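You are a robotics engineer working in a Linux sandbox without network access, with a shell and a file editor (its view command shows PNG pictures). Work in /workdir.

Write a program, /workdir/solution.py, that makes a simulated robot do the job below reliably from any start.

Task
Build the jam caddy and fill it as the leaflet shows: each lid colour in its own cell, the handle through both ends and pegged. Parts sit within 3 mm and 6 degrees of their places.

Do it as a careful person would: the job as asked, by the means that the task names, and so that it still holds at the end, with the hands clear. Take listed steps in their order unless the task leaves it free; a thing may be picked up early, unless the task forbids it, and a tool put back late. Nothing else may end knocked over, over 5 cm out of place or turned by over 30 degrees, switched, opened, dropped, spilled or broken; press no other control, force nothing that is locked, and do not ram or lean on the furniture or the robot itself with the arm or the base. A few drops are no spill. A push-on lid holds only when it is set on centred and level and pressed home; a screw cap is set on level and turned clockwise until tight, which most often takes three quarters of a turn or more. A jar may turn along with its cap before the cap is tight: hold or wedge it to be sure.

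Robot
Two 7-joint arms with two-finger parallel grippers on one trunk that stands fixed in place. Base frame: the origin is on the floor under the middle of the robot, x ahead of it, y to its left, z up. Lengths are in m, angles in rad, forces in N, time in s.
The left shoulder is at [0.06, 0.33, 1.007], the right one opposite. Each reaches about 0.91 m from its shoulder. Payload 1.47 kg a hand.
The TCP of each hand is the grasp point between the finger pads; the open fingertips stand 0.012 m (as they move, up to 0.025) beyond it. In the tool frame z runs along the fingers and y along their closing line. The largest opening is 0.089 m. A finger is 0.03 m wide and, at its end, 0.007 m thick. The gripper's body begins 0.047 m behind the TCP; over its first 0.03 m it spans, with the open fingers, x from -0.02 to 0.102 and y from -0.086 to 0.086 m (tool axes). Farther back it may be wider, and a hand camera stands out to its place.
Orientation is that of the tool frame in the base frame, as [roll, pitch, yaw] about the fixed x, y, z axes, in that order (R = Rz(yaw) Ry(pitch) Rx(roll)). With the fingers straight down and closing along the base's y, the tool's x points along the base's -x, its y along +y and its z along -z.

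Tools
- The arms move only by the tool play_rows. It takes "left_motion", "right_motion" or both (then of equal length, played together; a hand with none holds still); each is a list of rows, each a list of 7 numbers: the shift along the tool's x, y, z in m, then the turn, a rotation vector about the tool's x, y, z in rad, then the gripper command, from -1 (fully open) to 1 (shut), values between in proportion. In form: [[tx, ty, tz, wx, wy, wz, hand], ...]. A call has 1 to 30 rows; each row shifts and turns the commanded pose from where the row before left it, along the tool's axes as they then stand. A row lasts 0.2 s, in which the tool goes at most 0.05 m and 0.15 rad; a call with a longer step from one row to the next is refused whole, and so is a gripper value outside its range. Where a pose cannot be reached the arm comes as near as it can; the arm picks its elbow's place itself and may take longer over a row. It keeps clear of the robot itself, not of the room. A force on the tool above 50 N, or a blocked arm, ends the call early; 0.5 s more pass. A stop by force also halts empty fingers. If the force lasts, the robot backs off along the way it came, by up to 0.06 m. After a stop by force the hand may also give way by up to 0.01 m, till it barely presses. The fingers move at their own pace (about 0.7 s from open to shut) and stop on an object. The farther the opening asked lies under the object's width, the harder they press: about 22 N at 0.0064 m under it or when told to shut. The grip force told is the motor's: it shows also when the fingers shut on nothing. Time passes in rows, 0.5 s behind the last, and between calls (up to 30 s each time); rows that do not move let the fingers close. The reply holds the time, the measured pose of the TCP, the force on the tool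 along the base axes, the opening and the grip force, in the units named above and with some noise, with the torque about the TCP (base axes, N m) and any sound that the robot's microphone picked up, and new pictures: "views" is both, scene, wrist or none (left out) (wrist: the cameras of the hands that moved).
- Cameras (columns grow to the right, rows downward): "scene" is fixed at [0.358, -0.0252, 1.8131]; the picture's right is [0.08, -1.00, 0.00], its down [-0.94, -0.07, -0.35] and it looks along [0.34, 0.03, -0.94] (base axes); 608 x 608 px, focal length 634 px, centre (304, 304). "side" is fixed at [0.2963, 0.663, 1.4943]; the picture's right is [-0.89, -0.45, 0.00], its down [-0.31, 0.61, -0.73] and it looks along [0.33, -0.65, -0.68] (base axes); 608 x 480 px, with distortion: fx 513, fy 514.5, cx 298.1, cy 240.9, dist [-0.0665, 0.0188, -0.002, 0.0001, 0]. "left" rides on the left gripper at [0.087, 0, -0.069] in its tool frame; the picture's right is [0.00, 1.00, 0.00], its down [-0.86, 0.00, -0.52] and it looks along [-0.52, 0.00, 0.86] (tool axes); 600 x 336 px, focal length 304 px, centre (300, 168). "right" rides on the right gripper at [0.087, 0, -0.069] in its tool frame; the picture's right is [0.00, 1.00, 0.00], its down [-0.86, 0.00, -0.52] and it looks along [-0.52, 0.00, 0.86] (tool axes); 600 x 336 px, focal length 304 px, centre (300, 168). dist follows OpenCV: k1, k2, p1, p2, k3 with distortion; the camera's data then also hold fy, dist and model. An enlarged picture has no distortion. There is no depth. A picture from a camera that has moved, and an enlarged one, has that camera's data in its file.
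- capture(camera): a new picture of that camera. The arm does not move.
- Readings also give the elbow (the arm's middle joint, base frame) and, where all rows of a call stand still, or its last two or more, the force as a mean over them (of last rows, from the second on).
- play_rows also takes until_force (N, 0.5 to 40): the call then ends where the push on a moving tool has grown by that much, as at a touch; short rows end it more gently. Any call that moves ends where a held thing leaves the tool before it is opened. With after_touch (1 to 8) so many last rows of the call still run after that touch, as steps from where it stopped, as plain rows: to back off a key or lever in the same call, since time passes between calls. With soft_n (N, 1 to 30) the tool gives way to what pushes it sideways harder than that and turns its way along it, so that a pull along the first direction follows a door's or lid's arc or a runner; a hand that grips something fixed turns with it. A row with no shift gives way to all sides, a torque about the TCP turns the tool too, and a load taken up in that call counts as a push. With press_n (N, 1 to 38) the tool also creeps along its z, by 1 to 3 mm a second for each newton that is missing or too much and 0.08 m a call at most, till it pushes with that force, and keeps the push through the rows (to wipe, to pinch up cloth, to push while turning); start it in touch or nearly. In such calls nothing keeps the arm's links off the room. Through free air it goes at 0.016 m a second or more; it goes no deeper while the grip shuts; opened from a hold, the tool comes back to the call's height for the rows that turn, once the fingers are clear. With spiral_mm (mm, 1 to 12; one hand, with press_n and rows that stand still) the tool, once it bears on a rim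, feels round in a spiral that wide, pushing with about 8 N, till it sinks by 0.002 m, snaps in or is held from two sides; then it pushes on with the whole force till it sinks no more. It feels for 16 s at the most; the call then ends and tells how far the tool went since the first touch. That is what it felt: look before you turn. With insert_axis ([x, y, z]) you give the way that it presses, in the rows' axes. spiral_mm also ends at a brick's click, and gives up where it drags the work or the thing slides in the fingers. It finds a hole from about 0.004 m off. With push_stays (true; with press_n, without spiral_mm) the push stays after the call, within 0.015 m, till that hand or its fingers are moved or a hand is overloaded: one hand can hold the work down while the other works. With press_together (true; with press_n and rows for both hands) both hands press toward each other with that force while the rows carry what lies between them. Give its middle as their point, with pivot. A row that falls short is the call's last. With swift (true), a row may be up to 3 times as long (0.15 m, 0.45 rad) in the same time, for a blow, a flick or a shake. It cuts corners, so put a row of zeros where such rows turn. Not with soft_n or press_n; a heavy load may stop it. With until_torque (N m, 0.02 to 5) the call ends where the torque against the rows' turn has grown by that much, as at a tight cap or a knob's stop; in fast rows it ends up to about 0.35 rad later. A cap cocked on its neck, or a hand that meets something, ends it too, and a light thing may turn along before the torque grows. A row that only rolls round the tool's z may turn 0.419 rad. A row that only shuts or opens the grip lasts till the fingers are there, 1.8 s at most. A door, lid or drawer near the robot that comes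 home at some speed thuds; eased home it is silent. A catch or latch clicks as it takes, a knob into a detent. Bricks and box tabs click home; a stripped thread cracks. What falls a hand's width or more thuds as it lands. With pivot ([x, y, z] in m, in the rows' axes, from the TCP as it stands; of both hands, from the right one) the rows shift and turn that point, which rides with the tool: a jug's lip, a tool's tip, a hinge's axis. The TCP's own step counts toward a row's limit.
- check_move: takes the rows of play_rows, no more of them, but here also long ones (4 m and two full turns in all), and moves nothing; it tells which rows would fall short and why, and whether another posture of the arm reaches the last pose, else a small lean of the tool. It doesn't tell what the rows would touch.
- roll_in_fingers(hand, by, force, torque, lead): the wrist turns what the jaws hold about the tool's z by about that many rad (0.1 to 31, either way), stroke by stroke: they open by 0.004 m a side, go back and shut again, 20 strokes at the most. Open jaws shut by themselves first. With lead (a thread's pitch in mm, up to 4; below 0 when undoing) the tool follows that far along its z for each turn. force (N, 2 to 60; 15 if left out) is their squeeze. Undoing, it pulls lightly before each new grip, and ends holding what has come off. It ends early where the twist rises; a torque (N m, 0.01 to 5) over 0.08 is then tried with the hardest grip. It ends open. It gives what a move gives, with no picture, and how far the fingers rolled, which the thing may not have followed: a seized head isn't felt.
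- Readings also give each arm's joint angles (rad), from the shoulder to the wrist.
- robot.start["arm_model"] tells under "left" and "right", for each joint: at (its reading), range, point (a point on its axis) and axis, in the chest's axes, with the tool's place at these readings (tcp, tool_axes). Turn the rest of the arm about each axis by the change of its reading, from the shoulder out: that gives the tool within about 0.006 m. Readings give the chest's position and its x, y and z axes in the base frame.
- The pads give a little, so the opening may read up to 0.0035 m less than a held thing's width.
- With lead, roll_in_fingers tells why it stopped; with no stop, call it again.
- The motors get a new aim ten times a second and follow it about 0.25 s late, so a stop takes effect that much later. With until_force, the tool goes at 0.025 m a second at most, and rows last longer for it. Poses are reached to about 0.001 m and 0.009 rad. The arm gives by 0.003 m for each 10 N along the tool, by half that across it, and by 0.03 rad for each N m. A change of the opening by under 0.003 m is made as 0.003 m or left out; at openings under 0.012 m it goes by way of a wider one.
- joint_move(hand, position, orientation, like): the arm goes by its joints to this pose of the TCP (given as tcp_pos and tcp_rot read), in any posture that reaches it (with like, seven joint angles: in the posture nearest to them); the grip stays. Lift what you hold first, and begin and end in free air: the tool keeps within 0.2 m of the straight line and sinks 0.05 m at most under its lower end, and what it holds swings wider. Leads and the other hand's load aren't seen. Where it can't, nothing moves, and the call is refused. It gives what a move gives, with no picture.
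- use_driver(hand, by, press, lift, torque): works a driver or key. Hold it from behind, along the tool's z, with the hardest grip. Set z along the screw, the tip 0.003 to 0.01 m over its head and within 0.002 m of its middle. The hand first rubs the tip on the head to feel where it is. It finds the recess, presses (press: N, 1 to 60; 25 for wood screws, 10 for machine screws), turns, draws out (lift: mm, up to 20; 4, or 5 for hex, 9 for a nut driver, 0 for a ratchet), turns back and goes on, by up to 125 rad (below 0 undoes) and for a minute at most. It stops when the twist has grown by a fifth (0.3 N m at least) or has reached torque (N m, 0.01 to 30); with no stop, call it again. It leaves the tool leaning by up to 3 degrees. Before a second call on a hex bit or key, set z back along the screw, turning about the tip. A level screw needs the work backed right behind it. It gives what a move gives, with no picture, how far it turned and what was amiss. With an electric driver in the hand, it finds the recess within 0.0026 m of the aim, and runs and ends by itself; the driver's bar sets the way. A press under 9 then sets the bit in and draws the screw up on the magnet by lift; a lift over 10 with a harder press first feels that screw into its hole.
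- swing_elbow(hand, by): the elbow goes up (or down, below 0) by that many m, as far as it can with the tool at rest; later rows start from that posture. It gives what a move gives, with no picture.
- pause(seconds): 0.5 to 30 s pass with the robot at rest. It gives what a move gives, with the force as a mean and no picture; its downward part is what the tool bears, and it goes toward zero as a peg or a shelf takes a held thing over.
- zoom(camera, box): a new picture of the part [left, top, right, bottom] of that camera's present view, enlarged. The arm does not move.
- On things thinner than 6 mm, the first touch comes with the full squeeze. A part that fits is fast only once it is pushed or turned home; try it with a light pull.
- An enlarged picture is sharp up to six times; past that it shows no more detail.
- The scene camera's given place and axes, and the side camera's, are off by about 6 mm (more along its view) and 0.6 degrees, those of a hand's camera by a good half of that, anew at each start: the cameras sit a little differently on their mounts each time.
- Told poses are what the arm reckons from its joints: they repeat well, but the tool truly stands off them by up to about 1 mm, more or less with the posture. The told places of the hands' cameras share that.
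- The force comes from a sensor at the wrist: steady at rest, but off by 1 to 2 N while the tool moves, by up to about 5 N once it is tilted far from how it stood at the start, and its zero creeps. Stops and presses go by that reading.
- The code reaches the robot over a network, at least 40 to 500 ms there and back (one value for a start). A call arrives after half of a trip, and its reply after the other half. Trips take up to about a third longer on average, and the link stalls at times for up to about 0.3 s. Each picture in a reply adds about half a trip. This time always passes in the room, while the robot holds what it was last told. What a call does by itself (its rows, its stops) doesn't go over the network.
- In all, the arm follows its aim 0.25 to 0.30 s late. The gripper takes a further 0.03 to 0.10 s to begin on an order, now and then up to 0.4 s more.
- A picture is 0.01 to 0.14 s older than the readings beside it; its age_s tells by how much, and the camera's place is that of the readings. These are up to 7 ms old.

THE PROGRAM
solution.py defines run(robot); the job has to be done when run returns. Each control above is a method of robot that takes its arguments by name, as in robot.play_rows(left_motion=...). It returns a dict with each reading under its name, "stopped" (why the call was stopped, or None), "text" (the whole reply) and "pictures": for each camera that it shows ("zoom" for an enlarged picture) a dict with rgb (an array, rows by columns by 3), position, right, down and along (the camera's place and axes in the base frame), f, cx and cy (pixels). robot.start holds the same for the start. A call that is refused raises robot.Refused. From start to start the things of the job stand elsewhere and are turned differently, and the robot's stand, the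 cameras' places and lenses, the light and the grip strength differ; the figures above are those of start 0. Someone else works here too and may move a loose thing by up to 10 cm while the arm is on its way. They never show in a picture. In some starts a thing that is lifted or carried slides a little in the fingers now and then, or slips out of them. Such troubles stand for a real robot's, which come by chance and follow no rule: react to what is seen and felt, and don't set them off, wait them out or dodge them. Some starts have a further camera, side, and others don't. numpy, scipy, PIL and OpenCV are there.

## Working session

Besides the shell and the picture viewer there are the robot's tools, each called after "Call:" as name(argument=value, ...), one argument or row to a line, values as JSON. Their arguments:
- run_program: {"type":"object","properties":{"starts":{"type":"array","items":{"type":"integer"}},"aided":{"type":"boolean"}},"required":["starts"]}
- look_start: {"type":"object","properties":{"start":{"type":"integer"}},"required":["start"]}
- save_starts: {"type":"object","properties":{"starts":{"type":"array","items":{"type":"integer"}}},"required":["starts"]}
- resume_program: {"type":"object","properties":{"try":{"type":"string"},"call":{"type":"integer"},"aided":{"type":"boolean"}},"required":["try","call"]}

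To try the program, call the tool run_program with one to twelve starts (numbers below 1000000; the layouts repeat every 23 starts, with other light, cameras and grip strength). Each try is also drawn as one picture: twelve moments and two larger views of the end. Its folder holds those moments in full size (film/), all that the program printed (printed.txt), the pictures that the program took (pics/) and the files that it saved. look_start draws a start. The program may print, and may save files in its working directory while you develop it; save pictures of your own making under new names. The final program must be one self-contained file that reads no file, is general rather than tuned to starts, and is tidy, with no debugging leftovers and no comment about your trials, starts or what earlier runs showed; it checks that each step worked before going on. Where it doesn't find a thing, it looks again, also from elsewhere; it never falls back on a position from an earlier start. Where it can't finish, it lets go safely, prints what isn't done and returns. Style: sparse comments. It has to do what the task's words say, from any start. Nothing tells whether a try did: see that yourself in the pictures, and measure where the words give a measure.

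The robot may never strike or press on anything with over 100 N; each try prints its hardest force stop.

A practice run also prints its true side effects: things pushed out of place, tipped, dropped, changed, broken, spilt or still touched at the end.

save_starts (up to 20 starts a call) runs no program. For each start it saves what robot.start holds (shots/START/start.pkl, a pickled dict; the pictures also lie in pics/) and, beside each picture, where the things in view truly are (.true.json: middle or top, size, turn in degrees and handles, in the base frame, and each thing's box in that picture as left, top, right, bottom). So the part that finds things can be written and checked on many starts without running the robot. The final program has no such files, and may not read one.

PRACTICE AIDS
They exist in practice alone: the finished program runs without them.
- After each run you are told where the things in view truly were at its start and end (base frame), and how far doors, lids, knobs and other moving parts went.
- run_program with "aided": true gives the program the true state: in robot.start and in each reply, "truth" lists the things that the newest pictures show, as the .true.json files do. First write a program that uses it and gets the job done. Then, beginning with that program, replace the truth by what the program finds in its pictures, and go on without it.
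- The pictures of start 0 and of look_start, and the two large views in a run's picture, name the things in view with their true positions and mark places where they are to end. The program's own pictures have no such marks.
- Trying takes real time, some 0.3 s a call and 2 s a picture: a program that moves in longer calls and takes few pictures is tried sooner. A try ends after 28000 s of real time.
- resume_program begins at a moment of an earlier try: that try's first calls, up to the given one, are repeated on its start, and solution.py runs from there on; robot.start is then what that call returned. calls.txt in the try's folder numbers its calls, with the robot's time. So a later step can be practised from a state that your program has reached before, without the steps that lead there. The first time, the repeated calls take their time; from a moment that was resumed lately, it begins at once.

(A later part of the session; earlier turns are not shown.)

```bash
cd /workdir && rm -rf keep/src_050 && cp -r src keep/src_050; grep -h "PICK" runs/050_start*/log.txt | awk '{print $2,$3,$4,$5}' | sed 's/ w[0-9].*//' | sort | uniq -c; for n in 240 232; do echo "== $n"; grep -nE "DROP|TROUBLE|PICK|found|set_down|hand_over|GAVEUP" runs/050_start$n/log.txt | cut -c1-175 | tail -32; done
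```

```text
      1 blue jar ok anyhow
      1 blue jar ok plain
      1 green jar ok plain
      1 handle ok anyhow
      3 handle ok plain
      1 long divider MISS plain
      1 long divider ok anyhow
      6 long divider ok plain
      1 orange jar ok plain
      1 peg MISS anyhow
      4 peg ok anyhow
      5 peg ok plain
      1 purple jar ok anyhow
      3 purple jar ok plain
      1 red jar ok plain
      1 short divider MISS anyhow
      4 short divider ok anyhow
      8 short divider ok plain
      1 slat ok anyhow
      5 slat ok plain
      1 yellow jar ok anyhow
== 240
88:DROP slat (626.1,102.8,884.0 h1.68 t0.1)
89:TROUBLE the slat has slipped from the fingers
129:   found  slat (586.7,204.8,734.8 h3.34 t56.7)
142:PICK1 slat ok anyhow w31/33 est [601. 210. 744.] h3 t56 true [0.602, 0.206, 0.741] -87.0 66 tool (604.1,149.9,758.6 h-86.66 t180.0)
145:set_down left [call 110, 424s]
152:TROUBLE the slat has slipped from the fingers
188:   found  slat (751.0,35.4,734.4 h43.72 t90.0)
199:PICK2 slat ok plain w34/34 est [735.  29. 734.] h44 t90 true [0.739, 0.025, 0.735] 134.0 90 tool (778.5,-17.9,760.3 h133.72 t155.0)
202:hand_over left slat [call 150, 571s]
320:DROP long divider (668.6,180.8,883.5 h7.46 t0.1)
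321:TROUBLE the long divider has slipped from the fingers
360:   found  long divider (670.8,216.1,740.8 h7.50 t86.3)
372:PICK3 long divider ok plain w34/35 est [652. 216. 743.] h7 t86 true [0.652, 0.214, 0.745] -83.0 71 tool (663.8,150.1,760.4 h97.68 t171.8)
375:hand_over left long divider [call 293, 1061s]
461:DROP short divider (712.3,211.0,883.0 h26.61 t0.2)
462:TROUBLE the short divider has slipped from the fingers
509:   found  short divider (725.8,248.9,734.0 h-178.06 t61.1)
524:PICK4 short divider ok anyhow w33/13 est [711. 249. 742.] h-178 t61 true [0.713, 0.246, 0.748] -89.0 0 tool (710.2,271.8,760.9 h-88.06 t140.0)
530:TROUBLE the fingers do not get hold of the short divider
592:   found  short divider (754.8,181.9,731.6 h0.98 t8.4)
616:   found  peg (589.5,113.5,731.0 h93.39 t1.3)
651:   found  peg (659.6,114.6,731.0 h-4.54 t1.0)
666:PICK5 short divider MISS anyhow w33/45 est [757. 182. 749.] h1 t8 true [0.757, 0.165, 0.748] -88.0 0 tool (764.7,231.7,761.8 h-149.02 t165.0)
707:   found  short divider (756.3,165.1,731.1 h1.99 t0.3)
726:TROUBLE the fingers do not get hold of the short divider
787:   found  short divider (756.5,164.6,731.9 h1.07 t7.0)
802:PICK6 short divider ok anyhow w9/8 est [754. 164. 749.] h1 t7 true [0.755, 0.165, 0.748] -89.0 9 tool (752.6,108.6,762.8 h91.07 t165.0)
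808:TROUBLE the fingers do not get hold of the short divider
831:GAVEUP short divider the fingers do not get hold of the short divider
== 232
170:DROP long divider (672.7,360.4,858.5 h1.68 t0.3)
171:TROUBLE the long divider has slipped from the fingers
239:   found  long divider (724.3,316.0,765.4 h1.35 t175.6)
257:PICK1 long divider MISS plain w12/28 est [723. 316. 749.] h1 t176 true [0.694, 0.355, 0.744] -89.0 118 tool (725.6,237.8,769.6 h-88.65 t155.1)
303:   found  long divider (678.8,355.0,752.8 h1.35 t118.9)
317:PICK2 long divider ok anyhow w35/34 est [694. 356. 745.] h1 t119 true [0.693, 0.355, 0.744] -89.0 121 tool (697.6,355.4,761.0 h91.35 t180.0)
320:set_down left [call 288, 1175s]
346:   found  long divider (732.6,123.5,736.9 h1.31 t90.0)
358:PICK3 long divider ok plain w34/34 est [716. 123. 737.] h2 t90 true [0.716, 0.123, 0.737] 91.0 90 tool (714.0,194.9,758.4 h91.31 t170.0)
361:hand_over left long divider [call 326, 1371s]
448:DROP short divider (673.4,262.7,884.3 h141.42 t0.3)
449:TROUBLE the short divider has slipped from the fingers
485:   found  short divider (669.8,279.9,737.9 h-26.50 t80.0)
498:PICK4 short divider ok plain w34/34 est [685. 272. 741.] h-26 t80 true [0.686, 0.272, 0.74] -115.0 82 tool (661.6,235.3,761.8 h-117.24 t162.6)
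501:hand_over left short divider [call 446, 1802s]
576:DROP short divider (730.2,285.0,805.3 h0.81 t0.1)
577:TROUBLE the short divider has slipped from the fingers
613:   found  short divider (736.2,289.3,751.0 h0.88 t118.9)
627:PICK5 short divider ok anyhow w33/6 est [751. 289. 743.] h1 t119 true [0.751, 0.289, 0.748] -90.0 180 tool (750.2,345.4,756.2 h90.88 t180.0)
630:set_down left [call 553, 2143s]
655:   found  short divider (753.8,184.6,765.3 h90.80 t179.5)
668:PICK6 short divider ok plain w6/6 est [754. 185. 748.] h91 t179 true [0.754, 0.185, 0.748] 1.0 180 tool (716.3,184.1,765.2 h-179.20 t179.5)
671:hand_over left short divider [call 591, 2313s]
696:hand_over right short divider [call 617, 2422s]
```

```bash
cd /workdir && for n in 242 231 245; do echo "== $n"; grep -nE "DROP|TROUBLE|truth|carve|found|GAVEUP" runs/050_start$n/log.txt | cut -c1-200 | tail -14; done
```

```text
== 242
443: carve121 short divider left 293px -> False middle [765. 346. 749.] h-1 t179
448:TROUBLE the short divider is not to be found
476:  truth [([0.764, 0.345, 0.748], -91.0, 0, [0.731, 0.765]), ([0.709, 0.019, 0.759], 11.0, 94, [0.73, 0.788])]
477: carve134 short divider scene 3236px -> False middle [655.   3. 902.] h69 t1
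485:  truth [([0.764, 0.345, 0.748], -91.0, 0, [0.731, 0.765]), ([0.709, 0.019, 0.759], 11.0, 94, [0.73, 0.788])]
486: carve138 short divider scene 313px -> False middle [675. -54. 759.] h-179 t1
499:  truth [([0.764, 0.345, 0.748], -91.0, 0, [0.731, 0.765]), ([0.709, 0.019, 0.759], 11.0, 94, [0.73, 0.788])]
500: carve144 short divider left 725px -> False middle [653.  32. 790.] h-38 t102
512:  truth [([0.764, 0.345, 0.748], -91.0, 0, [0.731, 0.765]), ([0.709, 0.019, 0.759], 11.0, 94, [0.73, 0.788])]
513: carve150 short divider right 398px -> False middle [ 626. -108.  784.] h88 t51
523:TROUBLE the short divider is not to be found
551:  truth [([0.764, 0.345, 0.748], -91.0, 0, [0.731, 0.765]), ([0.709, 0.019, 0.759], 11.0, 94, [0.73, 0.788])]
552: carve165 short divider scene 3175px -> True middle [709.  18. 760.] h101 t96
553:   found  short divider (706.5,35.1,762.2 h100.72 t96.2)
== 231
471:TROUBLE the peg has slipped from the fingers
518:TROUBLE the peg is not to be found
556:TROUBLE the peg is not to be found
595:TROUBLE the peg is not to be found
618:    raise Trouble(f"the {thing.name} is not to be found")
619:<run_path>.Trouble: the peg is not to be found
621:GAVEUP peg the peg is not to be found
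680:TROUBLE the peg is not to be found
724:TROUBLE the peg is not to be found
766:TROUBLE the peg is not to be found
808:TROUBLE the peg is not to be found
834:    raise Trouble(f"the {thing.name} is not to be found")
835:<run_path>.Trouble: the peg is not to be found
837:GAVEUP peg the peg is not to be found
== 245
431:DROP green jar (598.3,-171.3,884.5 h-174.73 t0.1)
432:TROUBLE the green jar has slipped from the fingers
468:  truth [([0.654, -0.245, 0.754], -146.0, 90, [0.73, 0.778])]
469: carve116 green jar scene 394px -> True middle [ 654. -245.  754.] h128 t91
470:   found  green jar (637.7,-220.7,754.6 h127.92 t90.6)
596:DROP handle (777.9,-266.9,885.8 h24.92 t1.2)
597:TROUBLE the handle has slipped from the fingers
629:  truth [([0.847, -0.258, 0.739], -79.0, 90, [0.731, 0.747])]
630: carve154 handle scene 3215px -> True middle [ 848. -258.  739.] h11 t90
631:   found  handle (855.4,-255.9,739.3 h11.38 t90.0)
635:TROUBLE there is no way to take the handle
647:TROUBLE there is no way to take the handle
659:TROUBLE there is no way to take the handle
681:GAVEUP handle there is no way to take the handle
```

```bash
cd /workdir && ls && wc -l src/* && cat build.sh && ls dev | head -80
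```

```text
__pycache__
build.sh
dev
fit001.pkl
keep
pics
runs
shots
solution.py
src
start0
   275 src/1_geometry.py
   358 src/2_vision.py
   209 src/3_arm.py
   246 src/4_world.py
   976 src/5_job.py
   322 src/9_dev.py
  2386 total
#!/bin/bash
cd /workdir; cat src/[1-8]_*.py > solution.py
if [ "$1" = dev ]; then cat src/9_dev.py >> solution.py; fi
cp solution.py dev/sol.py
__pycache__
cases.pkl
cases.py
cases2.pkl
cases2.py
ctl.py
cv.py
drops.023.json
drops.044.json
drops.json
drops.old.json
e1.py
e2.py
e3.py
e4.py
e5.py
ed.py
ez.py
fit001.pkl
fit002.pkl
fit003.pkl
fit004.pkl
fit005.pkl
fit006.pkl
fit007.pkl
fit008.pkl
fit009.pkl
fit010.pkl
fit011.pkl
fitframe.py
geo.py
ik.py
kin.py
lg.sh
lib.py
lp.sh
mkdrops.py
mos.py
options_pegs.json.off
park.py
pegv.py
rec98.pkl
resume.json
show.py
sim.py
sol.py
sv.sh
sw.py
t1.py
t100.py
t101.py
t102.py
t103.py
t104.py
t105.py
t106.py
t107.py
t108.py
t109.py
t2.py
t20.py
t21.py
t22.py
t23.py
t24.py
t25.py
t3.py
t30.py
t31.py
t32.py
t4.py
t40.py
t41.py
t42.py
t43.py
t44.py
t45.py
t46.py
t47.py
t5.py
```

```bash
cd /workdir && cat src/5_job.py
```

```text
# ---------------------------------------------------------------- grasps

# Width between the pads, then the choices: fingertip height, offset along the thing, lean of the hand.
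GRASPS = {
    "slat": (6.8, (15,), (0,), (25, 20, 15, 30)),
    "long divider": (11.8, (15,), (0, -8), (20, 15, 25)),
    "short divider": (5.8, (15,), (31, 27, 35), (20, 15, 25)),
    "jar": (45.0, (43, 46, 48), (0,), (10, 0, 20)),
    "handle": (16.0, (-2, 2), (95,), (10, 0, 20)),
}
TOP, FLANK, BOTTOM = 0, 1, 2


def grasp(width, height, offset, lean):
    """The tool's pose in the axes of a thing that it pinches across x."""
    height += 15.5 * np.sin(np.radians(abs(lean)))
    return shift(0, offset, height) @ tool(90, lean) @ shift(z=-tip_reach(width))


def grasps(kind, side):
    """The width and the tool's pose, in the thing's axes, of each grasp from that side of it."""
    if side == TOP and kind == "peg":  # At the edge of the pads, so that they can pass beside an end of the frame.
        return [(14.0, shift(z=28 + lean / 8) @ tool(90, lean) @ shift(x=offset, z=-tip_reach(14)))
                for lean in (10, 20, 30) for offset in (-9.5, 11)]
    if side == TOP:
        width, *choices = GRASPS[kind]
        return [(width, grasp(width, *choice)) for choice in itertools.product(*choices)]
    if kind in ROUND:
        width, height, depth = (46.0, 19, 10) if kind == "jar" else (6.0, 1, 3)
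        return [(width, shift(z=height) @ tool(90, s * 90 + lean) @ shift(z=depth - tip_reach(width)))
                for lean in (0, 12, -12) for s in BOTH if side == FLANK]
    thick, length, high = np.ptp(SHAPES[kind].corners, axis=0)
    width, depth = (high, thick) if side == FLANK else (thick, high)
    return [(width, shift(z=high / 2) @ turn(y=s * 90 * side) @ grasp(width, max(1 - depth / 2, -8), offset, lean))
            for offset in (length / 2 - 17, 17 - length / 2, 0) for lean in (0, 10, 25) for s in BOTH]


def spins(kind):
    """The turns that leave a thing looking the same."""
    return [turn(z=a) for a in range(0, 360, 15 if kind in ROUND else 180)]


def price(option):
    return option[0]


def cheapest(options):
    return min(options, key=price, default=(np.inf,))


def cramped(room):
    return (max(0, 5 - room) / 1.6) ** 2


# ---------------------------------------------------------------- the job

# Heights over its goal: where a thing is aimed from, and where it meets a rim.
RIMS = {"slat": (42, 38), "long divider": (42, 38), "short divider": (38, 34), "jar": (44, 36), "peg": (34, 21)}
# How far short of its goal a thing stops: the handle for a new grip, a peg for a turn.
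SHORT, PEG_TURN = {"handle": (0, -18, 0), "peg": (0, 0, 14)}, 75
NUDGES = ((1, 0), (-1, 0), (0, 1), (0, -1), (1, 1), (-1, -1), (-1, 1), (1, -1), (2, 0), (-2, 0), (0, 2), (0, -2))
# The six ranges over which a thing may have slid: in the fingers, and in the caddy.
SLIDES = {kind: (0, span(21, 1.5), span(14, 2), 0 if kind == "jar" else span(14, 2), 0, 0) for kind in SHAPES}
PLAY = {"handle": (0, span(14, 1), 0, 0, 0, 0), "peg": (span(8, 2), span(8, 2), np.arange(0, 15, 1.5), 0, 0, 0)}
# The two directions in which the nudges go.
LEVEL, UPRIGHT, AHEAD = np.array([((-1, 0, 0), (0, 1, 0)), ((1, 0, 0), (0, 0, 1)), ((-1, 0, 0), (-0.5, 0, 0))])
TRAVEL_Z = BOARD_Z + PEAK + 25
WORKPLACE = (-180, 0, 0)
USELESS, IN_PLACE, ATTEMPTS = 9.0, 4.0, 8


class Job:
    def __init__(self, robot):
        self.rig = Rig(robot)
        self.hands = self.left, self.right = tuple(self.rig.hands.values())
        self.world, self.racks, self.parts, self.done = [], {}, [], []
        self.board = self.frame = None
        self.earlier = 3 * [None]

    def other(self, hand):
        return self.right if hand is self.left else self.left

    def nearest_hand(self, point):
        return self.left if point[1] > self.frame.pose[1, 3] else self.right

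    def place(self, thing):
        if thing.parent is None:
            return thing.pose
        if isinstance(thing.parent, str):
            return self.rig.hands[thing.parent].pose @ thing.pose
        return self.place(thing.parent) @ thing.pose

    def attach(self, thing, parent):
        pose = self.place(thing)
        thing.pose, thing.parent = inv(self.place(parent)) @ pose if parent else pose, parent

    def lose(self, thing):
        self.attach(thing, None)
        self.world.remove(thing)

    def misfit(self, thing):
        """How far a thing is from its goal, and the spin that brings its axes round to the goal's."""
        off = inv(self.place(thing.base) @ thing.goal) @ self.place(thing)
        spin = turn(z=-(heading(off) if thing.kind in ROUND else 180 * round(heading(off) / 180)))
        return apart(thing.shape, off @ spin, np.eye(4)), spin

    # ------------------------------------------------------------ planning

    def clearance(self, shape, T, thing=None):
        """The room round a shape at T. The board's height is well known, so it may come closer."""
        gaps = [gap(shape, T, o.shape, self.place(o)) + 3 * (o is self.board) for o in self.world if o is not thing]
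        return min(gap(shape, T, SURROUNDINGS, self.board.pose), *gaps)

    def strain(self, hand, T, opening, thing=None):
        """How awkward a pose of the hand is, by reach, wrist, slant, nearness to the wall and clearance."""
        spare, outward = hand.spare_reach(T), -apply(inv(self.board.pose) @ T, (0, 0, -WRIST_BACK))[1]
        cost = sum(max(0, excess) ** 2 for excess in (
            (45 - spare) / 14, (14 - spare) / 2, (abs(hand.wrist_turn(T)) - 95) / 24,
            (abs(heading(T) % 360 - 180) - 140) / 8, (30 - hand.wrist_bend(T)) / 5, (134 - tilt(T)) / 3.5,
            (outward - 400) / 18))
        if cost < USELESS + 6:
            cost += cramped(self.clearance(hand_at(opening), T, thing))
        return cost

    def way_down(self, T, opening, thing):
        """What the freer way down to T adds to its strain, and whether that way is the slanting one."""
        def room(distance, slant=False):
            return self.clearance(hand_at(opening), withdrawn(T, distance, slant), thing)

        rooms = {slant: min(room(distance, slant) for distance in range(15, 140, 15)) for slant in (False, True)}
        return min((max(0, cramped(least) - cramped(room(0))) + slant / 2, slant) for slant, least in rooms.items())

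    def easiest(self, picks, play, limit, thing=None):
        """The cheapest (cost, hand, width, tool) under the limit, counting strain and way down, and its slant."""
        best = (limit,)
        for cost, hand, width, T in sorted(picks, key=price):
            if cost < best[0]:
                cost += self.strain(hand, T, width + play, thing)
            if cost < best[0]:
                detour, slant = self.way_down(T, width + play, thing)
                best = cheapest([best, (cost + detour, hand, width, T, slant)])
        return best

    def post(self, hand, thing):
        """Where the hand's camera sees the other hand set the thing in."""
        if thing.kind == "peg":
            end = apply(self.frame.pose, (0, thing.goal[1, 3], PEAK))
            return camera_at(end + (-30, 240 * hand.sign, 150), end - 20 * UP, -85 * hand.sign)
        outward = 70 if thing.kind == "short divider" else np.clip(1.4 * thing.goal[1, 3] * hand.sign, 0, 140)
        middle, aside = self.frame.pose[:3, 3], hand.sign * outward
        return camera_at(middle + (-140, 210 * hand.sign + aside, 275), middle + (0, aside / 2, 60), -70 * hand.sign)

    def ending(self, hand, thing, width, H):
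        """The strain of setting the thing in with this grasp, its goal spun to suit, and the tool there."""
        options, post = [], self.post(self.other(hand), thing)
        for goal in (thing.goal @ spin for spin in spins(thing.kind)):
            T = self.place(thing.base) @ shift(*SHORT.get(thing.kind, (0, 0, 0))) @ goal @ H
            cost = self.strain(hand, T, width + 8, thing)
            if thing.kind == "handle" and (hand is self.left or (goal @ H)[1, 3] > -80):
                cost = np.inf
            if thing.kind == "peg" and cost < USELESS + 5:
                turned = self.frame.pose @ thing.base.goal @ goal @ turn(z=-PEG_TURN * hand.sign) @ H
                cost = max(cost, self.strain(hand, turned, width + 8, thing))
            if cost < USELESS:
                room = min(gap(hand_at(OPEN), raised(T, z), hand_at(OPEN), post) for z in (50, 110))
                cost += (max(0, 25 - room) / 8) ** 2
            options.append((cost, goal, T))
        return cheapest(options)

    def choose(self, thing):
        """Hand, width, tool, slant and thing in tool for the easiest pick, if possible one that suits the goal too."""
        hands = sorted(self.hands, key=lambda hand: -hand.sign * (thing.pose[1, 3] - self.frame.pose[1, 3]))
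        for (side, direct), hand in itertools.product(((TOP, 1), (TOP, 0), (FLANK, 0), (BOTTOM, 0)), hands):
            options, rolls = [], (0,) if thing.kind in ROUND or side == FLANK else (0, 5, -5)
            for rank, (width, H) in enumerate(grasps(thing.kind, side)):
                end, _, liked = self.ending(hand, thing, width, H) if direct else (0, None, tool(180))
                if end < USELESS:
                    tools = [(roll, thing.pose @ spin @ shift(z=6) @ turn(y=roll) @ shift(z=-6) @ H)
                             for spin in spins(thing.kind) for roll in rolls]
                    picks = [(abs(roll) / 4 + 1 - T[:3, 2] @ liked[:3, 2]
                              + abs(heading(T) % 360 - heading(liked) % 360) / 300, hand, width, T)
                             for roll, T in tools]
                    cost, *pick = self.easiest(picks, 16, USELESS - 1, thing)
                    if pick and side != TOP and thing.kind not in ROUND:
                        end = self.meeting(hand, thing, H, width)[0]
                    if pick and end < np.inf:
                        options.append((max(cost, end) + 0.3 * min(cost, end) + 0.05 * rank, *pick, inv(H)))
                    if cheapest(options)[0] < 0.6:
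                        break
            if options:
                return cheapest(options)[1:]
        return None

    def choose_anyhow(self, thing):
        """The same for any pinch from above, however askew or far off the thing lies."""
        x, y, _ = thing.pose[:3, 2 if thing.kind in ROUND else 1]
        axes = shift(*apply(thing.pose, thing.shape.middle)) @ turn(z=np.degrees(np.arctan2(-x, y)))
        options, skin = [], apply(inv(axes) @ thing.pose, thing.shape.skin)
        pitch, angle = (3, 15) if thing.kind == "peg" else (8, 30 if thing.kind in PLANKS else 90)
        places = [(spin, offset) for spin in range(0, 360, angle)
                  for offset in span(apply(turn(z=-spin), skin)[:, 1].max() + 4, pitch)]
        for (spin, offset), roll, lean in itertools.product(places, (0, 15, -15), (*span(40, 20), 54, -54)):
            centre, skew = turn(z=spin) @ shift(y=offset), 9 * (thing.kind in PLANKS and spin % 90 > 0)
            near = apply(inv(centre), skin)
            near = near[np.abs(near[:, 1]) < 15]
            for height in np.arange(near[:, 2].min() + 1, near[:, 2].mean(), 5) if len(near) else ():
                tip = centre @ shift(z=height + 15.5 * np.sin(np.radians(abs(lean))) + abs(roll) / 3)
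                tip = tip @ turn(y=roll) @ tool(90, lean)
                P = apply(inv(tip), skin)
                within = P[(np.abs(P[:, 0]) < 13) & (P[:, 2] < -2.5), 1]
                touched = P[(np.abs(P[:, 0]) < 18) & (P[:, 2] < 2), 1]
                if len(within) and np.ptp(touched) - skew - 2 < np.ptp(within) < 65:
                    width, middle = np.ptp(within), (within.min() + within.max()) / 2
                    cost = (abs(offset) / 30 + (height - near[:, 2].min()) / 5 + min(2, (lean / 30) ** 2)
                            + abs(roll) / 8 + min(spin % 180, -spin % 180) / 45
                            + max(skew, 2 * (np.ptp(touched) - skew - width).clip(0) ** 2))
                    options += [(cost + abs(aside) / 8, width, axes @ tip @ shift(0, middle + aside, -tip_reach(width)))
                                for aside in span(4, 4)]
        for choosiness in (1, 0.2):
            picks = [(choosiness * (cost + 3 * (hand is not self.nearest_hand(thing.home))), hand, width, T)
                     for cost, width, T in options for hand in self.hands]
            _, *pick = self.easiest(picks, 12, USELESS + 6)
            if pick:
                return *pick, inv(pick[2]) @ thing.pose
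        raise Trouble(f"there is no way to take the {thing.name}")

    def meeting(self, giver, thing, S, opening):
        """The strain of passing on a thing held by grasp S, its place for that, and the taker's width and grasp."""
        taker, options = self.other(giver), []
        middle = shift(self.frame.pose[0, 3], self.frame.pose[1, 3], TRAVEL_Z + 70)
        for side in (TOP, FLANK):
            for width, plain in grasps(thing.kind, side):
                end = min(self.ending(taker, thing, width, plain)[0], 20) if side == TOP else 40
                for H in (spin @ plain for spin in spins(thing.kind)):
                    up = -S[:3, 2] - H[:3, 2]
                    room = min(gap(hand_at(opening + 12), S @ shift(z=-a), hand_at(width + 16), H @ shift(z=-b))
                               for a, b in ((0, 0), (0, 35), (35, 0))) if norm(up) > 1.1 else 0
                    if room > 3:
                        ahead = unit(np.cross(H[:3, 2] - S[:3, 2] + (S - H)[:3, 3] / 300, up)) * giver.sign
                        axes = np.eye(4)
                        axes[:3, :3] = ahead, np.cross(unit(up), ahead), unit(up)
                        for angle in span(45, 15):
                            M = middle @ turn(z=angle) @ axes @ shift(*-(S + H)[:3, 3] / 2)
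                            cost = max(self.strain(h, M @ G, width, thing) for h, G in ((giver, S), (taker, H)))
                            if cost < USELESS:
                                options.append((cost + end + (angle / 25) ** 2 + 20 / room, M, width, H))
        return cheapest(options)

    # ------------------------------------------------------------ moving

    def on_own_side(self, hand, T):
        return hand.sign * (T[1, 3] - self.frame.pose[1, 3]) > 100

    def above(self, hand, T):
        body = [hand_at(0).corners, hand_at(OPEN).corners]
        if hand.load:
            body.append(apply(hand.load.pose, hand.load.shape.corners))
        return hand.within_reach(raised(T, max(0.0, TRAVEL_Z - apply(T, np.vstack(body))[:, 2].min())))

    def roomy(self, hand, T):
        """Whether the hand can come down to T without feeling its way."""
        return tilt(T) > 148 and self.clearance(hand_at(hand.opening), T, hand.load) > 10

    def travel(self, hand, T):
        """Go to T over the top of everything."""
        hand.tuck()
        if apart(hand_at(0), hand.pose, T) < 25:
            hand.move(T)
        else:
            start, stride = self.above(hand, hand.aim), 30 if hand.load else 45
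< truncated lines 271-662 >
..., thing, lambda: over(entry))
            entered = self.ease(hand, -UP, round(level() - rim), AHEAD if beside else LEVEL)
            if entered and beside:
                hand.step((0, -beside, 0), stride=2, guard=5)
                entered = self.ease(hand, -UP, round(level() - NOTCH_Z), LEVEL)
            if entered and thing.kind == "peg":
                self.sink_peg(hand, thing, level)
            elif entered:
                hand.step(-UP * (level() + 3), stride=10, guard=6)
            if level() < (12 if thing.kind == "peg" else 6):
                return
            hand.step(UP * (entry + 3 - level()), stride=10)
        raise Trouble(f"the {thing.name} does not go in")

    def sink_peg(self, hand, peg, level):
        """Centre the handle by the peg that has entered it, turn the fingers clear of the end, and lower the peg."""
        bar, before, along = peg.base, hand.pose, self.frame.pose[:3, 1]
        off = (inv(self.frame.pose) @ self.place(bar))[1, 3]
        if abs(off) > 0.6:
            hand.step(along * -round(off), stride=2, guard=4)
            bar.pose = shift(y=(hand.pose - before)[:3, 3] @ along) @ bar.pose
        if hand.step(UP * round(SHORT["peg"][2] - level()), guard=3):
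            pivot, angles = apply(hand.aim @ peg.pose, 5 * UP), np.linspace(0, -PEG_TURN * hand.sign, 12)[1:]
            hand.move(*(about(pivot, turn(z=angle)) @ hand.aim for angle in angles), guard=6)
            hand.step(-UP * round(level()), stride=4, guard=3)

    def release(self, hand, parent, slant=False):
        thing, hand.load = hand.load, None
        self.attach(thing, parent)
        hand.grip(hand.opening + 8)
        hand.move(hand.within_reach(withdrawn(hand.aim, 50, slant)), stride=15)
        hand.grip(OPEN)

    def thread(self, bar):
        """Pass the handle through both ends from the right. Returns the hand."""
        hand, goal = self.right, bar.goal

        def short_by(distance):
            return self.frame.pose @ shift(y=-distance) @ goal

        def to_go():
            return -(inv(self.frame.pose) @ self.place(bar))[1, 3]

        def push(distance, **options):
            return hand.step(self.frame.pose[:3, 1] * distance, stride=5, **options)

        hole = apply(inv(self.place(bar)) @ self.frame.pose, (0, -GABLE_OUT, HOLE_Z)) - bar.shape.middle
        if hand.load or norm(hole[::2]) > 6 or abs(hole[1]) > 119:
            hand, goal = self.fetch(bar)
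            self.travel(hand, short_by(119 + GABLE_OUT + 25) @ inv(bar.pose))
            self.inspect(hand, bar)
        else:
            bar.pose = bar.pose @ self.misfit(bar)[1]
            self.take_end(bar)
            hand.move(short_by(to_go()) @ inv(bar.pose), guard=8)
        tip = apply(inv(goal), (0, 119, HOLE_Z))
        try:
            for face in (119 + GABLE_OUT, 119 - GABLE_IN):
                for attempt in range(4):
                    if to_go() < face - 3:
                        break
                    if attempt == 3:
                        raise Trouble("the handle does not go through")
                    hand.move(short_by(face + 6) @ inv(bar.pose), stride=10, guard=8)
                    self.line_up(hand, bar, lambda: short_by(face + 4), self.frame.pose[:3, 1], tip)
                    if self.ease(hand, self.frame.pose[:3, 1], round(to_go() - face + 2), UPRIGHT):
                        break
                    push(to_go() - face - 6)
        except Trouble:
            if hand.load:
                push(to_go() - 119 - GABLE_OUT - 15, guard=10)
            raise
        room = -GABLE_OUT - 20 - apply(inv(self.frame.pose) @ hand.pose, (0, 0, tip_reach(16)))[1]
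        if room < to_go():
            push(room, guard=8)
            self.release(hand, self.frame)
            self.take_end(bar)
        try:
            for _ in range(4):
                push(round(to_go()), guard=10)
                self.inspect(hand, bar)
                if abs(to_go()) < 0.7:
                    break
        finally:
            if hand.load:
                self.release(hand, self.frame)
        return hand

    def take_end(self, bar):
        """Pinch the right end of the handle where it stands out of the frame."""
        hand, too_far = self.right, max(0.0, (inv(self.frame.pose) @ self.place(bar))[1, 3])
        self.watch(self.left, bar)
        T = self.place(bar) @ self.misfit(bar)[1] @ turn(z=180) @ grasp(16.0, -2, 115 + too_far, 10)
        self.travel(hand, raised(T, 40))
        hand.grip(30)
        if not (hand.move(T, guard=6) and hand.pinch(16.0)):
            raise Trouble("the handle's end is not between the fingers")
        hand.hold(bar, inv(hand.pose) @ self.place(bar), 16.0)

    def centre_jar(self, hand, jar):
        """Slide a jar that has been knocked aside to the middle of its cell."""
        cost, _, T = cheapest(self.ending(hand, jar, *choice) for choice in grasps("jar", TOP))
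        if cost < USELESS + 5:
            self.travel(hand, raised(T, 50))
            hand.grip(53)
            if hand.move(shift(*(self.place(jar) - self.frame.pose @ jar.goal)[:2, 3]) @ T, guard=6) and hand.pinch(45):
                hand.move(T, guard=3)
                hand.grip(53)
                jar.pose = jar.goal
            hand.move(withdrawn(hand.aim, 50), stride=15)
            hand.grip(OPEN)

    def sits(self, hand, thing):
        """Whether a thing that was let go shows at its goal, below which it cannot be."""
        self.inspect(hand, thing)
        x, y, z = (thing.pose - thing.goal)[:3, 3]
        if thing.kind == "jar" and np.hypot(x, y) > 2.1 and self.misfit(thing)[0] < 7:
            self.centre_jar(hand, thing)
            self.inspect(hand, thing)
        if thing.kind == "peg" and abs(y) > 2.5 > np.hypot(x, z):  # It is down in its hole, so the handle has slid.
            thing.base.pose, thing.pose = thing.base.pose @ shift(y=y), shift(y=-y) @ thing.pose
            self.inspect(hand, thing)
        thing.pose = raised(thing.pose, max(0.0, (thing.goal - thing.pose)[2, 3]))
        return self.misfit(thing)[0] < IN_PLACE

    def confirm(self, hand, thing):
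        """See that a thing sits at its goal, if need be from further off, and count it as done."""
        expected = thing.pose
        with suppress(Trouble):
            if self.sits(hand, thing):
                return self.accept(thing)
        thing.pose = expected
        self.watch(hand, thing)
        if self.sits(hand, thing):
            return self.accept(thing)
        if thing.kind in PLAY:
            self.attach(thing, None)
        raise Trouble(f"the {thing.name} does not sit in its place")

    def accept(self, thing):
        thing.pose = thing.pose @ self.misfit(thing)[1]
        self.attach(thing, thing.base)
        self.done.append(thing)

    def set_in(self, thing):
        """Bring a part to its goal from wherever it is."""
        if thing.kind == "peg" and self.misfit(thing.base)[0] > IN_PLACE:
            if self.right.load is thing:
                self.set_down(self.right)
            self.thread(thing.base)
        if thing not in self.world:
            self.recover(thing)
        if thing.parent is None and self.misfit(thing)[0] < IN_PLACE:
            return self.accept(thing)
        if thing.kind == "handle":
            hand = self.thread(thing)
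        else:
            hand, goal = self.fetch(thing)
            self.seat(hand, thing, goal)
            self.release(hand, thing.base)
            if thing.kind == "peg":  # Once let go, it rights itself in its hole.
                thing.pose = goal
        self.watch(self.other(hand), thing)
        self.confirm(hand, thing)

    def review(self, thing):
        """Look at a jar or a peg once more, from outside. Tells whether it had to be set in again."""
        if thing not in self.done:
            self.set_in(thing)
            return True
        for hand, peg in zip(self.hands, self.parts[-2:]):
            self.watch(hand, peg if thing.kind == "peg" else thing)
        self.done.remove(thing)
        self.confirm(self.right if thing.kind == "jar" else self.nearest_hand(self.place(thing)[:3, 3]), thing)
        return False

    # ------------------------------------------------------------ the whole

    def prepare(self):
        """Find everything, fetch the frame, and list the parts with their goals in the leaflet's order."""
        self.survey()
        plan = self.read_leaflet()
        for hand in self.hands:
            self.calibrate(hand, 1)
        self.draw_frame_near()
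        for hand in sorted(self.hands, key=lambda hand: -hand.pose[0, 3]):
            self.calibrate(hand, 4)
        self.calibrate_scene()
        self.draw_frame_near()
        things, parts = self.find_parts(), []

        def add(name, base, goal):
            thing = next(t for t in things if t.name == name and t not in parts)
            thing.base, thing.goal, thing.home = base, goal, thing.pose[:3, 3]
            parts.append(thing)
            return thing

        for side in BOTH:
            add("slat", self.frame, shift(side * SLAT_X, 0, FLOOR))
        spine = add("long divider", self.frame, shift(z=FLOOR))
        for side in BOTH:
            add("short divider", spine, shift(y=-side * NOTCH_Y) @ turn(z=90))
        for (row, column), colour in plan.items():
            add(f"{colour} jar", self.frame, shift((2 * row - 1) * CELL_X, (column - 1) * CELL_Y, FLOOR))
        bar = add("handle", self.frame, shift(z=HOLE_Z - 8))
        for side in BOTH:
            add("peg", bar, shift(0, side * PEG_Y, 16 - PEG_SHAFT))
        self.parts = parts

    def clear_hands(self):
        """Note what has fallen, and take both hands up and out of the way."""
        for thing in [t for t in self.world if t.parent and t not in (*self.done, self.left.load, self.right.load)]:
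            self.lose(thing)
        for hand in sorted(self.hands, key=lambda hand: hand.pose[2, 3]):
            if not hand.load:
                hand.grip(max(hand.opening + 8, 20))
            if hand.pose[0, 3] > 500 and not hand.move(self.above(hand, hand.aim), guard=10):
                raise Trouble(f"the {hand.side} hand does not come free")
            self.park(hand)
            if not hand.load:
                hand.grip(OPEN)

    def free_spot(self, hand):
        """The tool's pose that stands what it holds on a free part of the board, or tips it off its head there."""
        thing, options = hand.load, []
        others = [(o.shape, self.place(o)) for o in self.world if o not in (thing, self.board)]
        on_its_head = thing.kind in ROUND and tilt(self.place(thing)) > 135
        for yaw, lean in itertools.product(range(90, 271, 45), (40,) if on_its_head else (0, 20)):
            S = turn(y=-lean) @ turn(z=yaw - heading(hand.pose)) @ hand.pose
            corners = apply(S @ thing.pose, thing.shape.corners)
            S = shift(*-corners.mean(0)[:2], -corners[:, 2].min()) @ S
            extent = np.abs(corners - corners.mean(0))[:, :2].max(0)
            for x, y in itertools.product(range(-200, 21, 20), range(-40, 421, 20)):
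                T, margin = self.board.pose @ shift(x, y * hand.sign) @ S, min(BOARD_HALF - np.abs((x, y)) - extent)
                if hand.spare_reach(T) > 30 and margin > 25:
                    gaps = np.array([gap(thing.shape, T @ thing.pose, *other) for other in others])
                    stretch = max(0, 50 - max(h.spare_reach(shift(*T[:3, 3]) @ POINT_DOWN) for h in self.hands))
                    options.append((sum(30 - gaps) / 4 + 50 * (gaps.min() < 5) + max(0, 80 - margin) / 4 + stretch / 4
                                    + lean / 10 + abs(y - 200) / 200, T))
        options = sorted(options, key=price)[:200]
        options = sorted(((cost + self.strain(hand, raised(T, 5), hand.opening + 8, thing), T) for cost, T in options),
                         key=price)
        tried = []
        for T in (T for cost, T in options if thing.kind in PLANKS and cost < options[0][0] + 12):
            if len(tried) < 12 and all(apart(thing.shape, T @ thing.pose, pose) > 30 for pose in tried):
                if self.handy(thing, T):
                    return T
                tried.append(T @ thing.pose)
        return options[0][1]

    def handy(self, plank, T):
        """Whether the held plank can be taken well again if it is let go at T and falls flat."""
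        held, flat = plank.pose, levelled(plank.shape, T @ plank.pose)
        plank.pose = raised(flat, BOARD_Z - apply(flat, plank.shape.corners)[:, 2].min())
        choice, plank.pose = self.choose(plank), held
        return choice is not None

    def set_down(self, hand):
        """Put down what the hand holds, and leave it to settle as it will."""
        thing, T = hand.load, self.free_spot(hand)
        self.park(self.other(hand))
        self.travel(hand, raised(T, 40))
        hand.move(raised(T, -25), guard=4)
        self.release(hand, None)
        self.lose(thing)

    def insist(self, step, *arguments):
        """Do a step; after any trouble, clear the hands, look at the frame, and try it again."""
        for attempt in range(1, ATTEMPTS + 1):
            try:
                if attempt > 1:
                    self.clear_hands()
                    if self.parts:
                        self.check_frame()
                return step(*arguments)
            except Trouble as trouble:
                if attempt == ATTEMPTS:
                    raise
                print(f"Trying again: {trouble}.")

    def finish(self):
        """Leave nothing in the hands, and the hands clear."""
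        for hand in self.hands:
            try:
                if hand.load:
                    self.clear_hands()
                    self.set_down(hand)
            except Trouble:
                if hand.load:
                    hand.move(raised(hand.aim, BOARD_Z - hand.aim[2, 3]), guard=4)
                    self.release(hand, None)
        self.clear_hands()

    def run(self):
        try:
            self.insist(self.prepare)
            for part in self.parts:
                self.insist(self.set_in, part)
                alike = [other for other in self.parts if other.kind == part.kind]
                if part.kind in ROUND and part is alike[-1]:
                    for _ in range(3):  # Setting one right may disturb another.
                        if not any([self.insist(self.review, other) for other in alike]):
                            break
            print("The caddy is built and filled.")
        except Exception as error:
            names = [part.name for part in self.parts if part not in self.done] or ["every part"]
            print(f"Not done, because {error}. Still to be set in: {', '.join(names)}.")
        try:
            self.finish()
        except Trouble as trouble:
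            print(f"The hands are not clear: {trouble}.")


def run(robot):
    Job(robot).run()
```

```bash
cd /workdir && sed -n 268,480p src/5_job.py
```

```text
            hand.move(T)
        else:
            start, stride = self.above(hand, hand.aim), 30 if hand.load else 45
            across = [self.above(hand, S) for S in steps_between(start, self.above(hand, T), 0.9 * stride)]
            if self.roomy(hand, T) or across[-1][2, 3] < T[2, 3] + 5:
                hand.move(start, *across, T, stride=stride)
            elif hand.move(start, *across, stride=stride):
                hand.move(T, guard=8)
            hand.tuck()
        if norm((hand.pose - T)[:3, 3]) > 1.5:
            hand.feel()
        if norm((hand.pose - T)[:3, 3]) > 15:
            raise Trouble(f"the {hand.side} hand does not get where it is sent")
        hand.aim = shift(*(hand.pose - hand.aim)[:3, 3]) @ hand.aim

    def park(self, hand):
        """Take the hand out of the way, and what it holds to a place over the board."""
        T = shift(400, 150 * hand.sign, 850) @ tool(180 - 90 * hand.sign)
        if hand.load:
            place = apply(self.board.pose, (-170, 230 * hand.sign, 0)) - hand.aim[:3, 3]
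            self.travel(hand, self.above(hand, shift(*place) @ hand.aim))
        elif apart(hand_at(0), hand.pose, T) > 20:
            if hand.pose[0, 3] > 500 and abs(hand.joints[6]) < 2.3:
                self.travel(hand, self.above(hand, T))
            elif hand.pose[0, 3] > 500:
                hand.move(raised(hand.aim, max(0.0, 980 - hand.aim[2, 3])), guard=10)
                hand.repose(raised(T, 130))
            if not hand.repose(T):
                self.travel(hand, T)

    def watch(self, hand, thing):
        T = self.post(hand, thing)
        if apart(hand_at(0), hand.pose, T) > 20:
            self.travel(hand, T)

    # ------------------------------------------------------------ seeing

    def thirds(self):
        """Overlapping pictures of the table, with both hands out of them."""
        for hand in self.hands:
            self.park(hand)
        return [self.rig.look("scene", apply(self.board.pose, box(-280, 80, y - 260, y + 260, 0, 40)))
                for y in span(260, 260)]

    def circle(self, hand, point, sides=4):
        """Pictures of a point from several sides."""
        views = []
        for yaw, lean, distance in ((90, 42, 270), (100, 0, 230), (180, 20, 200), (255, 10, 230))[:sides]:
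            T = tool(yaw * hand.sign, lean)
            T = shift(*(point - apply(T @ HAND_CAMERA, (0, 0, distance)))) @ T
            T = self.above(hand, T)
            while gap(hand_at(OPEN), T, SURROUNDINGS, self.board.pose) < 25:
                T = shift(*(10 * unit(np.array([550, 0]) - T[:2, 3]))) @ T
            if hand.wrist_bend(T) > 12:
                self.travel(hand, T)
                views.append(self.rig.look(hand.side))
        return views

    def survey(self):
        """Find the board and the frame with the scene camera."""
        for hand in self.hands[::-1]:
            self.park(hand)
        self.rig.mounts["scene"].pose = np.eye(4)
        self.board = Thing("board", find_board(self.rig.look("scene")))
        self.frame = Thing("frame", self.board.pose, "wood")
        self.world = [self.board, self.frame]
        search(self.thirds(), self.frame, self.world)

    def find_parts(self):
        things, views = [Thing(kind, self.frame.pose, colour) for kind, colour in PARTS], self.thirds()
        for thing in things:
            if search(views, thing, self.world):
                self.world.append(thing)
        for thing in things:
            if thing not in self.world:
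                self.locate(thing)
        self.racks = {t: Thing("holder", t.pose, shape=HOLDERS[t.kind]) for t in things if t.kind in HOLDERS}
        self.world += self.racks.values()
        self.earlier = views
        return sorted(things, key=lambda thing: thing.pose[0, 3])

    def read_leaflet(self):
        leaflet = apply(self.board.pose, box(50, 250, -250, 200, 0, 150))
        plan = read_plan(self.rig.look("scene", leaflet), self.board.pose)
        for y in (-100, 0):
            if not plan:
                eye, target = apply(self.board.pose, [(-110, y, 300), (110, y, 60)])
                self.travel(self.right, self.right.within_reach(camera_at(eye, target, 290)))
                plan = read_plan(self.rig.look("right"), self.board.pose)
        if not plan:
            raise Trouble("the leaflet cannot be read")
        return plan

    def calibrate(self, hand, sides):
        """Find how the hand's camera sits, from views of the frame."""
        views = self.circle(hand, self.frame.pose[:3, 3] + 60 * UP, sides)
        self.park(hand)
        if not (views and register(views, self.frame, self.world)):
            raise Trouble("the frame does not match its pictures")

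    def calibrate_scene(self):
        """Find how the scene camera sits, and then the board once more."""
        frame, mount = self.frame, self.rig.mounts["scene"]
        view = self.rig.look("scene", apply(frame.pose, 1.3 * frame.shape.corners))
        error = shift(*(frame.pose - scan([view], frame, self.world, span(45, 1.5), span(45, 1.5), 0, 0, 0, 0))[:3, 3])
        mount.pose = inv(view.told) @ error @ view.pose
        if fit([view], [frame], self.world, {mount: SCENE_MOUNT}, COARSE)[frame][0] < 0.6:
            raise Trouble("the frame does not match its picture")
        self.board.pose = find_board(self.rig.look("scene"))

    def check_frame(self):
        """Find the frame again, and bring it back if it has been moved and its ends are free."""
        frame = self.frame
        view = self.rig.look("scene", apply(frame.pose, box(-180, 180, -210, 210, 0, PEAK)))
        for reach, angle in ((12, 4), (110, 30)):
            start = scan([view], frame, self.world, span(reach, 2), span(reach, 2), 0, 0, 0, span(angle, 1.5))
            if settle([view], frame, self.world, [(frame.pose, FINE), (start, COARSE)], ON_BOARD)[0] > 0.55:
                if all(thing.kind != "handle" for thing in self.done):
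                    self.draw_frame_near(20)
                return
        raise Trouble("the frame is not to be seen")

    def glance(self, hand, thing, *reaches):
        """Whether the hand's picture agrees with a loose thing being within one of these reaches of its place."""
        view = self.rig.look(hand.side)
        return hidden(view, thing, self.world) or any(sight(view, thing, self.world, reach) for reach in reaches)

    def behold(self, hand, thing):
        """Find a loose thing from over it, also if it has been moved."""
        if not self.glance(hand, thing, 30, 130):
            if thing is not self.frame:
                self.lose(thing)
            raise Trouble(f"the {thing.name} is not to be seen")

    def views_round(self, point, sides=4):
        hand = self.nearest_hand(point)
        self.park(self.other(hand))
        views = self.circle(hand, point, sides)
        self.park(hand)
        return views

    def fell_home(self, thing):
        """Whether a thing that was lost just over its goal has dropped into it."""
        goal = self.place(thing.base) @ thing.goal
        if norm((goal - thing.pose)[:3, 3]) > 60:
            return False
        views = self.views_round(apply(goal, thing.shape.middle))
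        share, tint = settle(views, thing, self.world, [(goal, FINE)], IN_CADDY)
        return share > 0.7 and tint > 0.4

    def lookouts(self, last):
        """Pictures to search, each with an earlier one if there is any: the scene camera's, then the hands'."""
        yield zip(self.thirds(), self.earlier)
        points = apply(self.board.pose, [(-110, y, 0) for y in (-330, -140, 140, 330)])
        for point in sorted(points, key=lambda point: norm(point - last)):
            yield [(view, None) for view in self.views_round(point, 2)]

    def locate(self, thing):
        """Search for a thing that has fallen or was not seen, however it lies."""
        last, tried = thing.pose, []
        if thing.base and self.fell_home(thing):
            return self.world.append(thing)
        for pictures in self.lookouts(last[:3, 3]):
            found = [stray for view, before in pictures for stray in strays(view, thing, self.world, before)]
            for _, point, view, pixels in sorted(found, key=lambda stray: -stray[0])[:4]:
                if all(norm(point - other) > 30 for other in tried):
                    tried.append(point)
                    if recognise(self.views_round(point) + [view], thing, self.world, pixels):
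                        return self.world.append(thing)
        thing.pose = last
        raise Trouble(f"the {thing.name} is not to be found")

    def recover(self, thing):
        """Find a lost thing, and any loose part that it has struck away."""
        views = self.thirds()
        for part in [part for part in self.parts if part in self.world and part.parent is None]:
            view = facing(views, part.pose)
            if not (hidden(view, part, self.world) or sight(view, part, self.world)):
                self.world.remove(part)
        self.locate(thing)
        for part in self.parts:
            if part not in self.world:
                with suppress(Trouble):
                    self.locate(part)

    def inspect(self, hand, thing):
        """Measure the frame and a thing held over it or set in it, with three cameras."""
        points = np.vstack([apply(self.place(t), t.shape.corners) for t in (thing, self.frame)])
        views = [self.rig.look(hand.side, None if hand.load else points),
                 self.rig.look(self.other(hand).side, points), self.rig.look("scene", points)]
        free = {self.frame: (2, 2, 0.3, 0, 0, 1.5)}
        if thing.base is not self.frame:
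            free[thing.base] = (0.5, 1, 0.5, 0.3, 1, 0.3) if thing.kind == "peg" else (0.5, 0.5, 0.1, 0, 0.5, 0.3)
        free[thing] = IN_CADDY if thing is not hand.load else HANGING if thing.kind == "jar" else IN_HAND
        nudges = dict(zip(views, (OWN_VIEW, FAR_VIEW, FAR_VIEW)))
        for t, spread in free.items():
            starts = [(scan(views, t, self.world, *PLAY[t.kind]), FINE)] if t.kind in PLAY else [(t.pose, COARSE)]
            if t is hand.load:
                starts = [(t.pose, COARSE), (scan(views, t, self.world, *SLIDES[t.kind]), FINE)]
            settle(views, t, self.world, [(t.pose, FINE), *starts], spread)
            if t is self.frame:
                fit(views, [t], self.world, {t: spread} | nudges)
        tally = fit(views, list(free), self.world, free | nudges)
        if tally[self.frame][0] < 0.5:
            raise Trouble("the frame is not where it was")
        if tally[thing][0] < 0.45:
            raise Trouble(f"the {thing.name} is not where it should be")

    # ------------------------------------------------------------ taking

    def approach(self, hand, thing, width, T, play, slant=False, loosely=False):
        """Look at a loose thing from above and from near by, and pinch it. T is the tool for where it was last seen."""
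        planned = thing.pose
```

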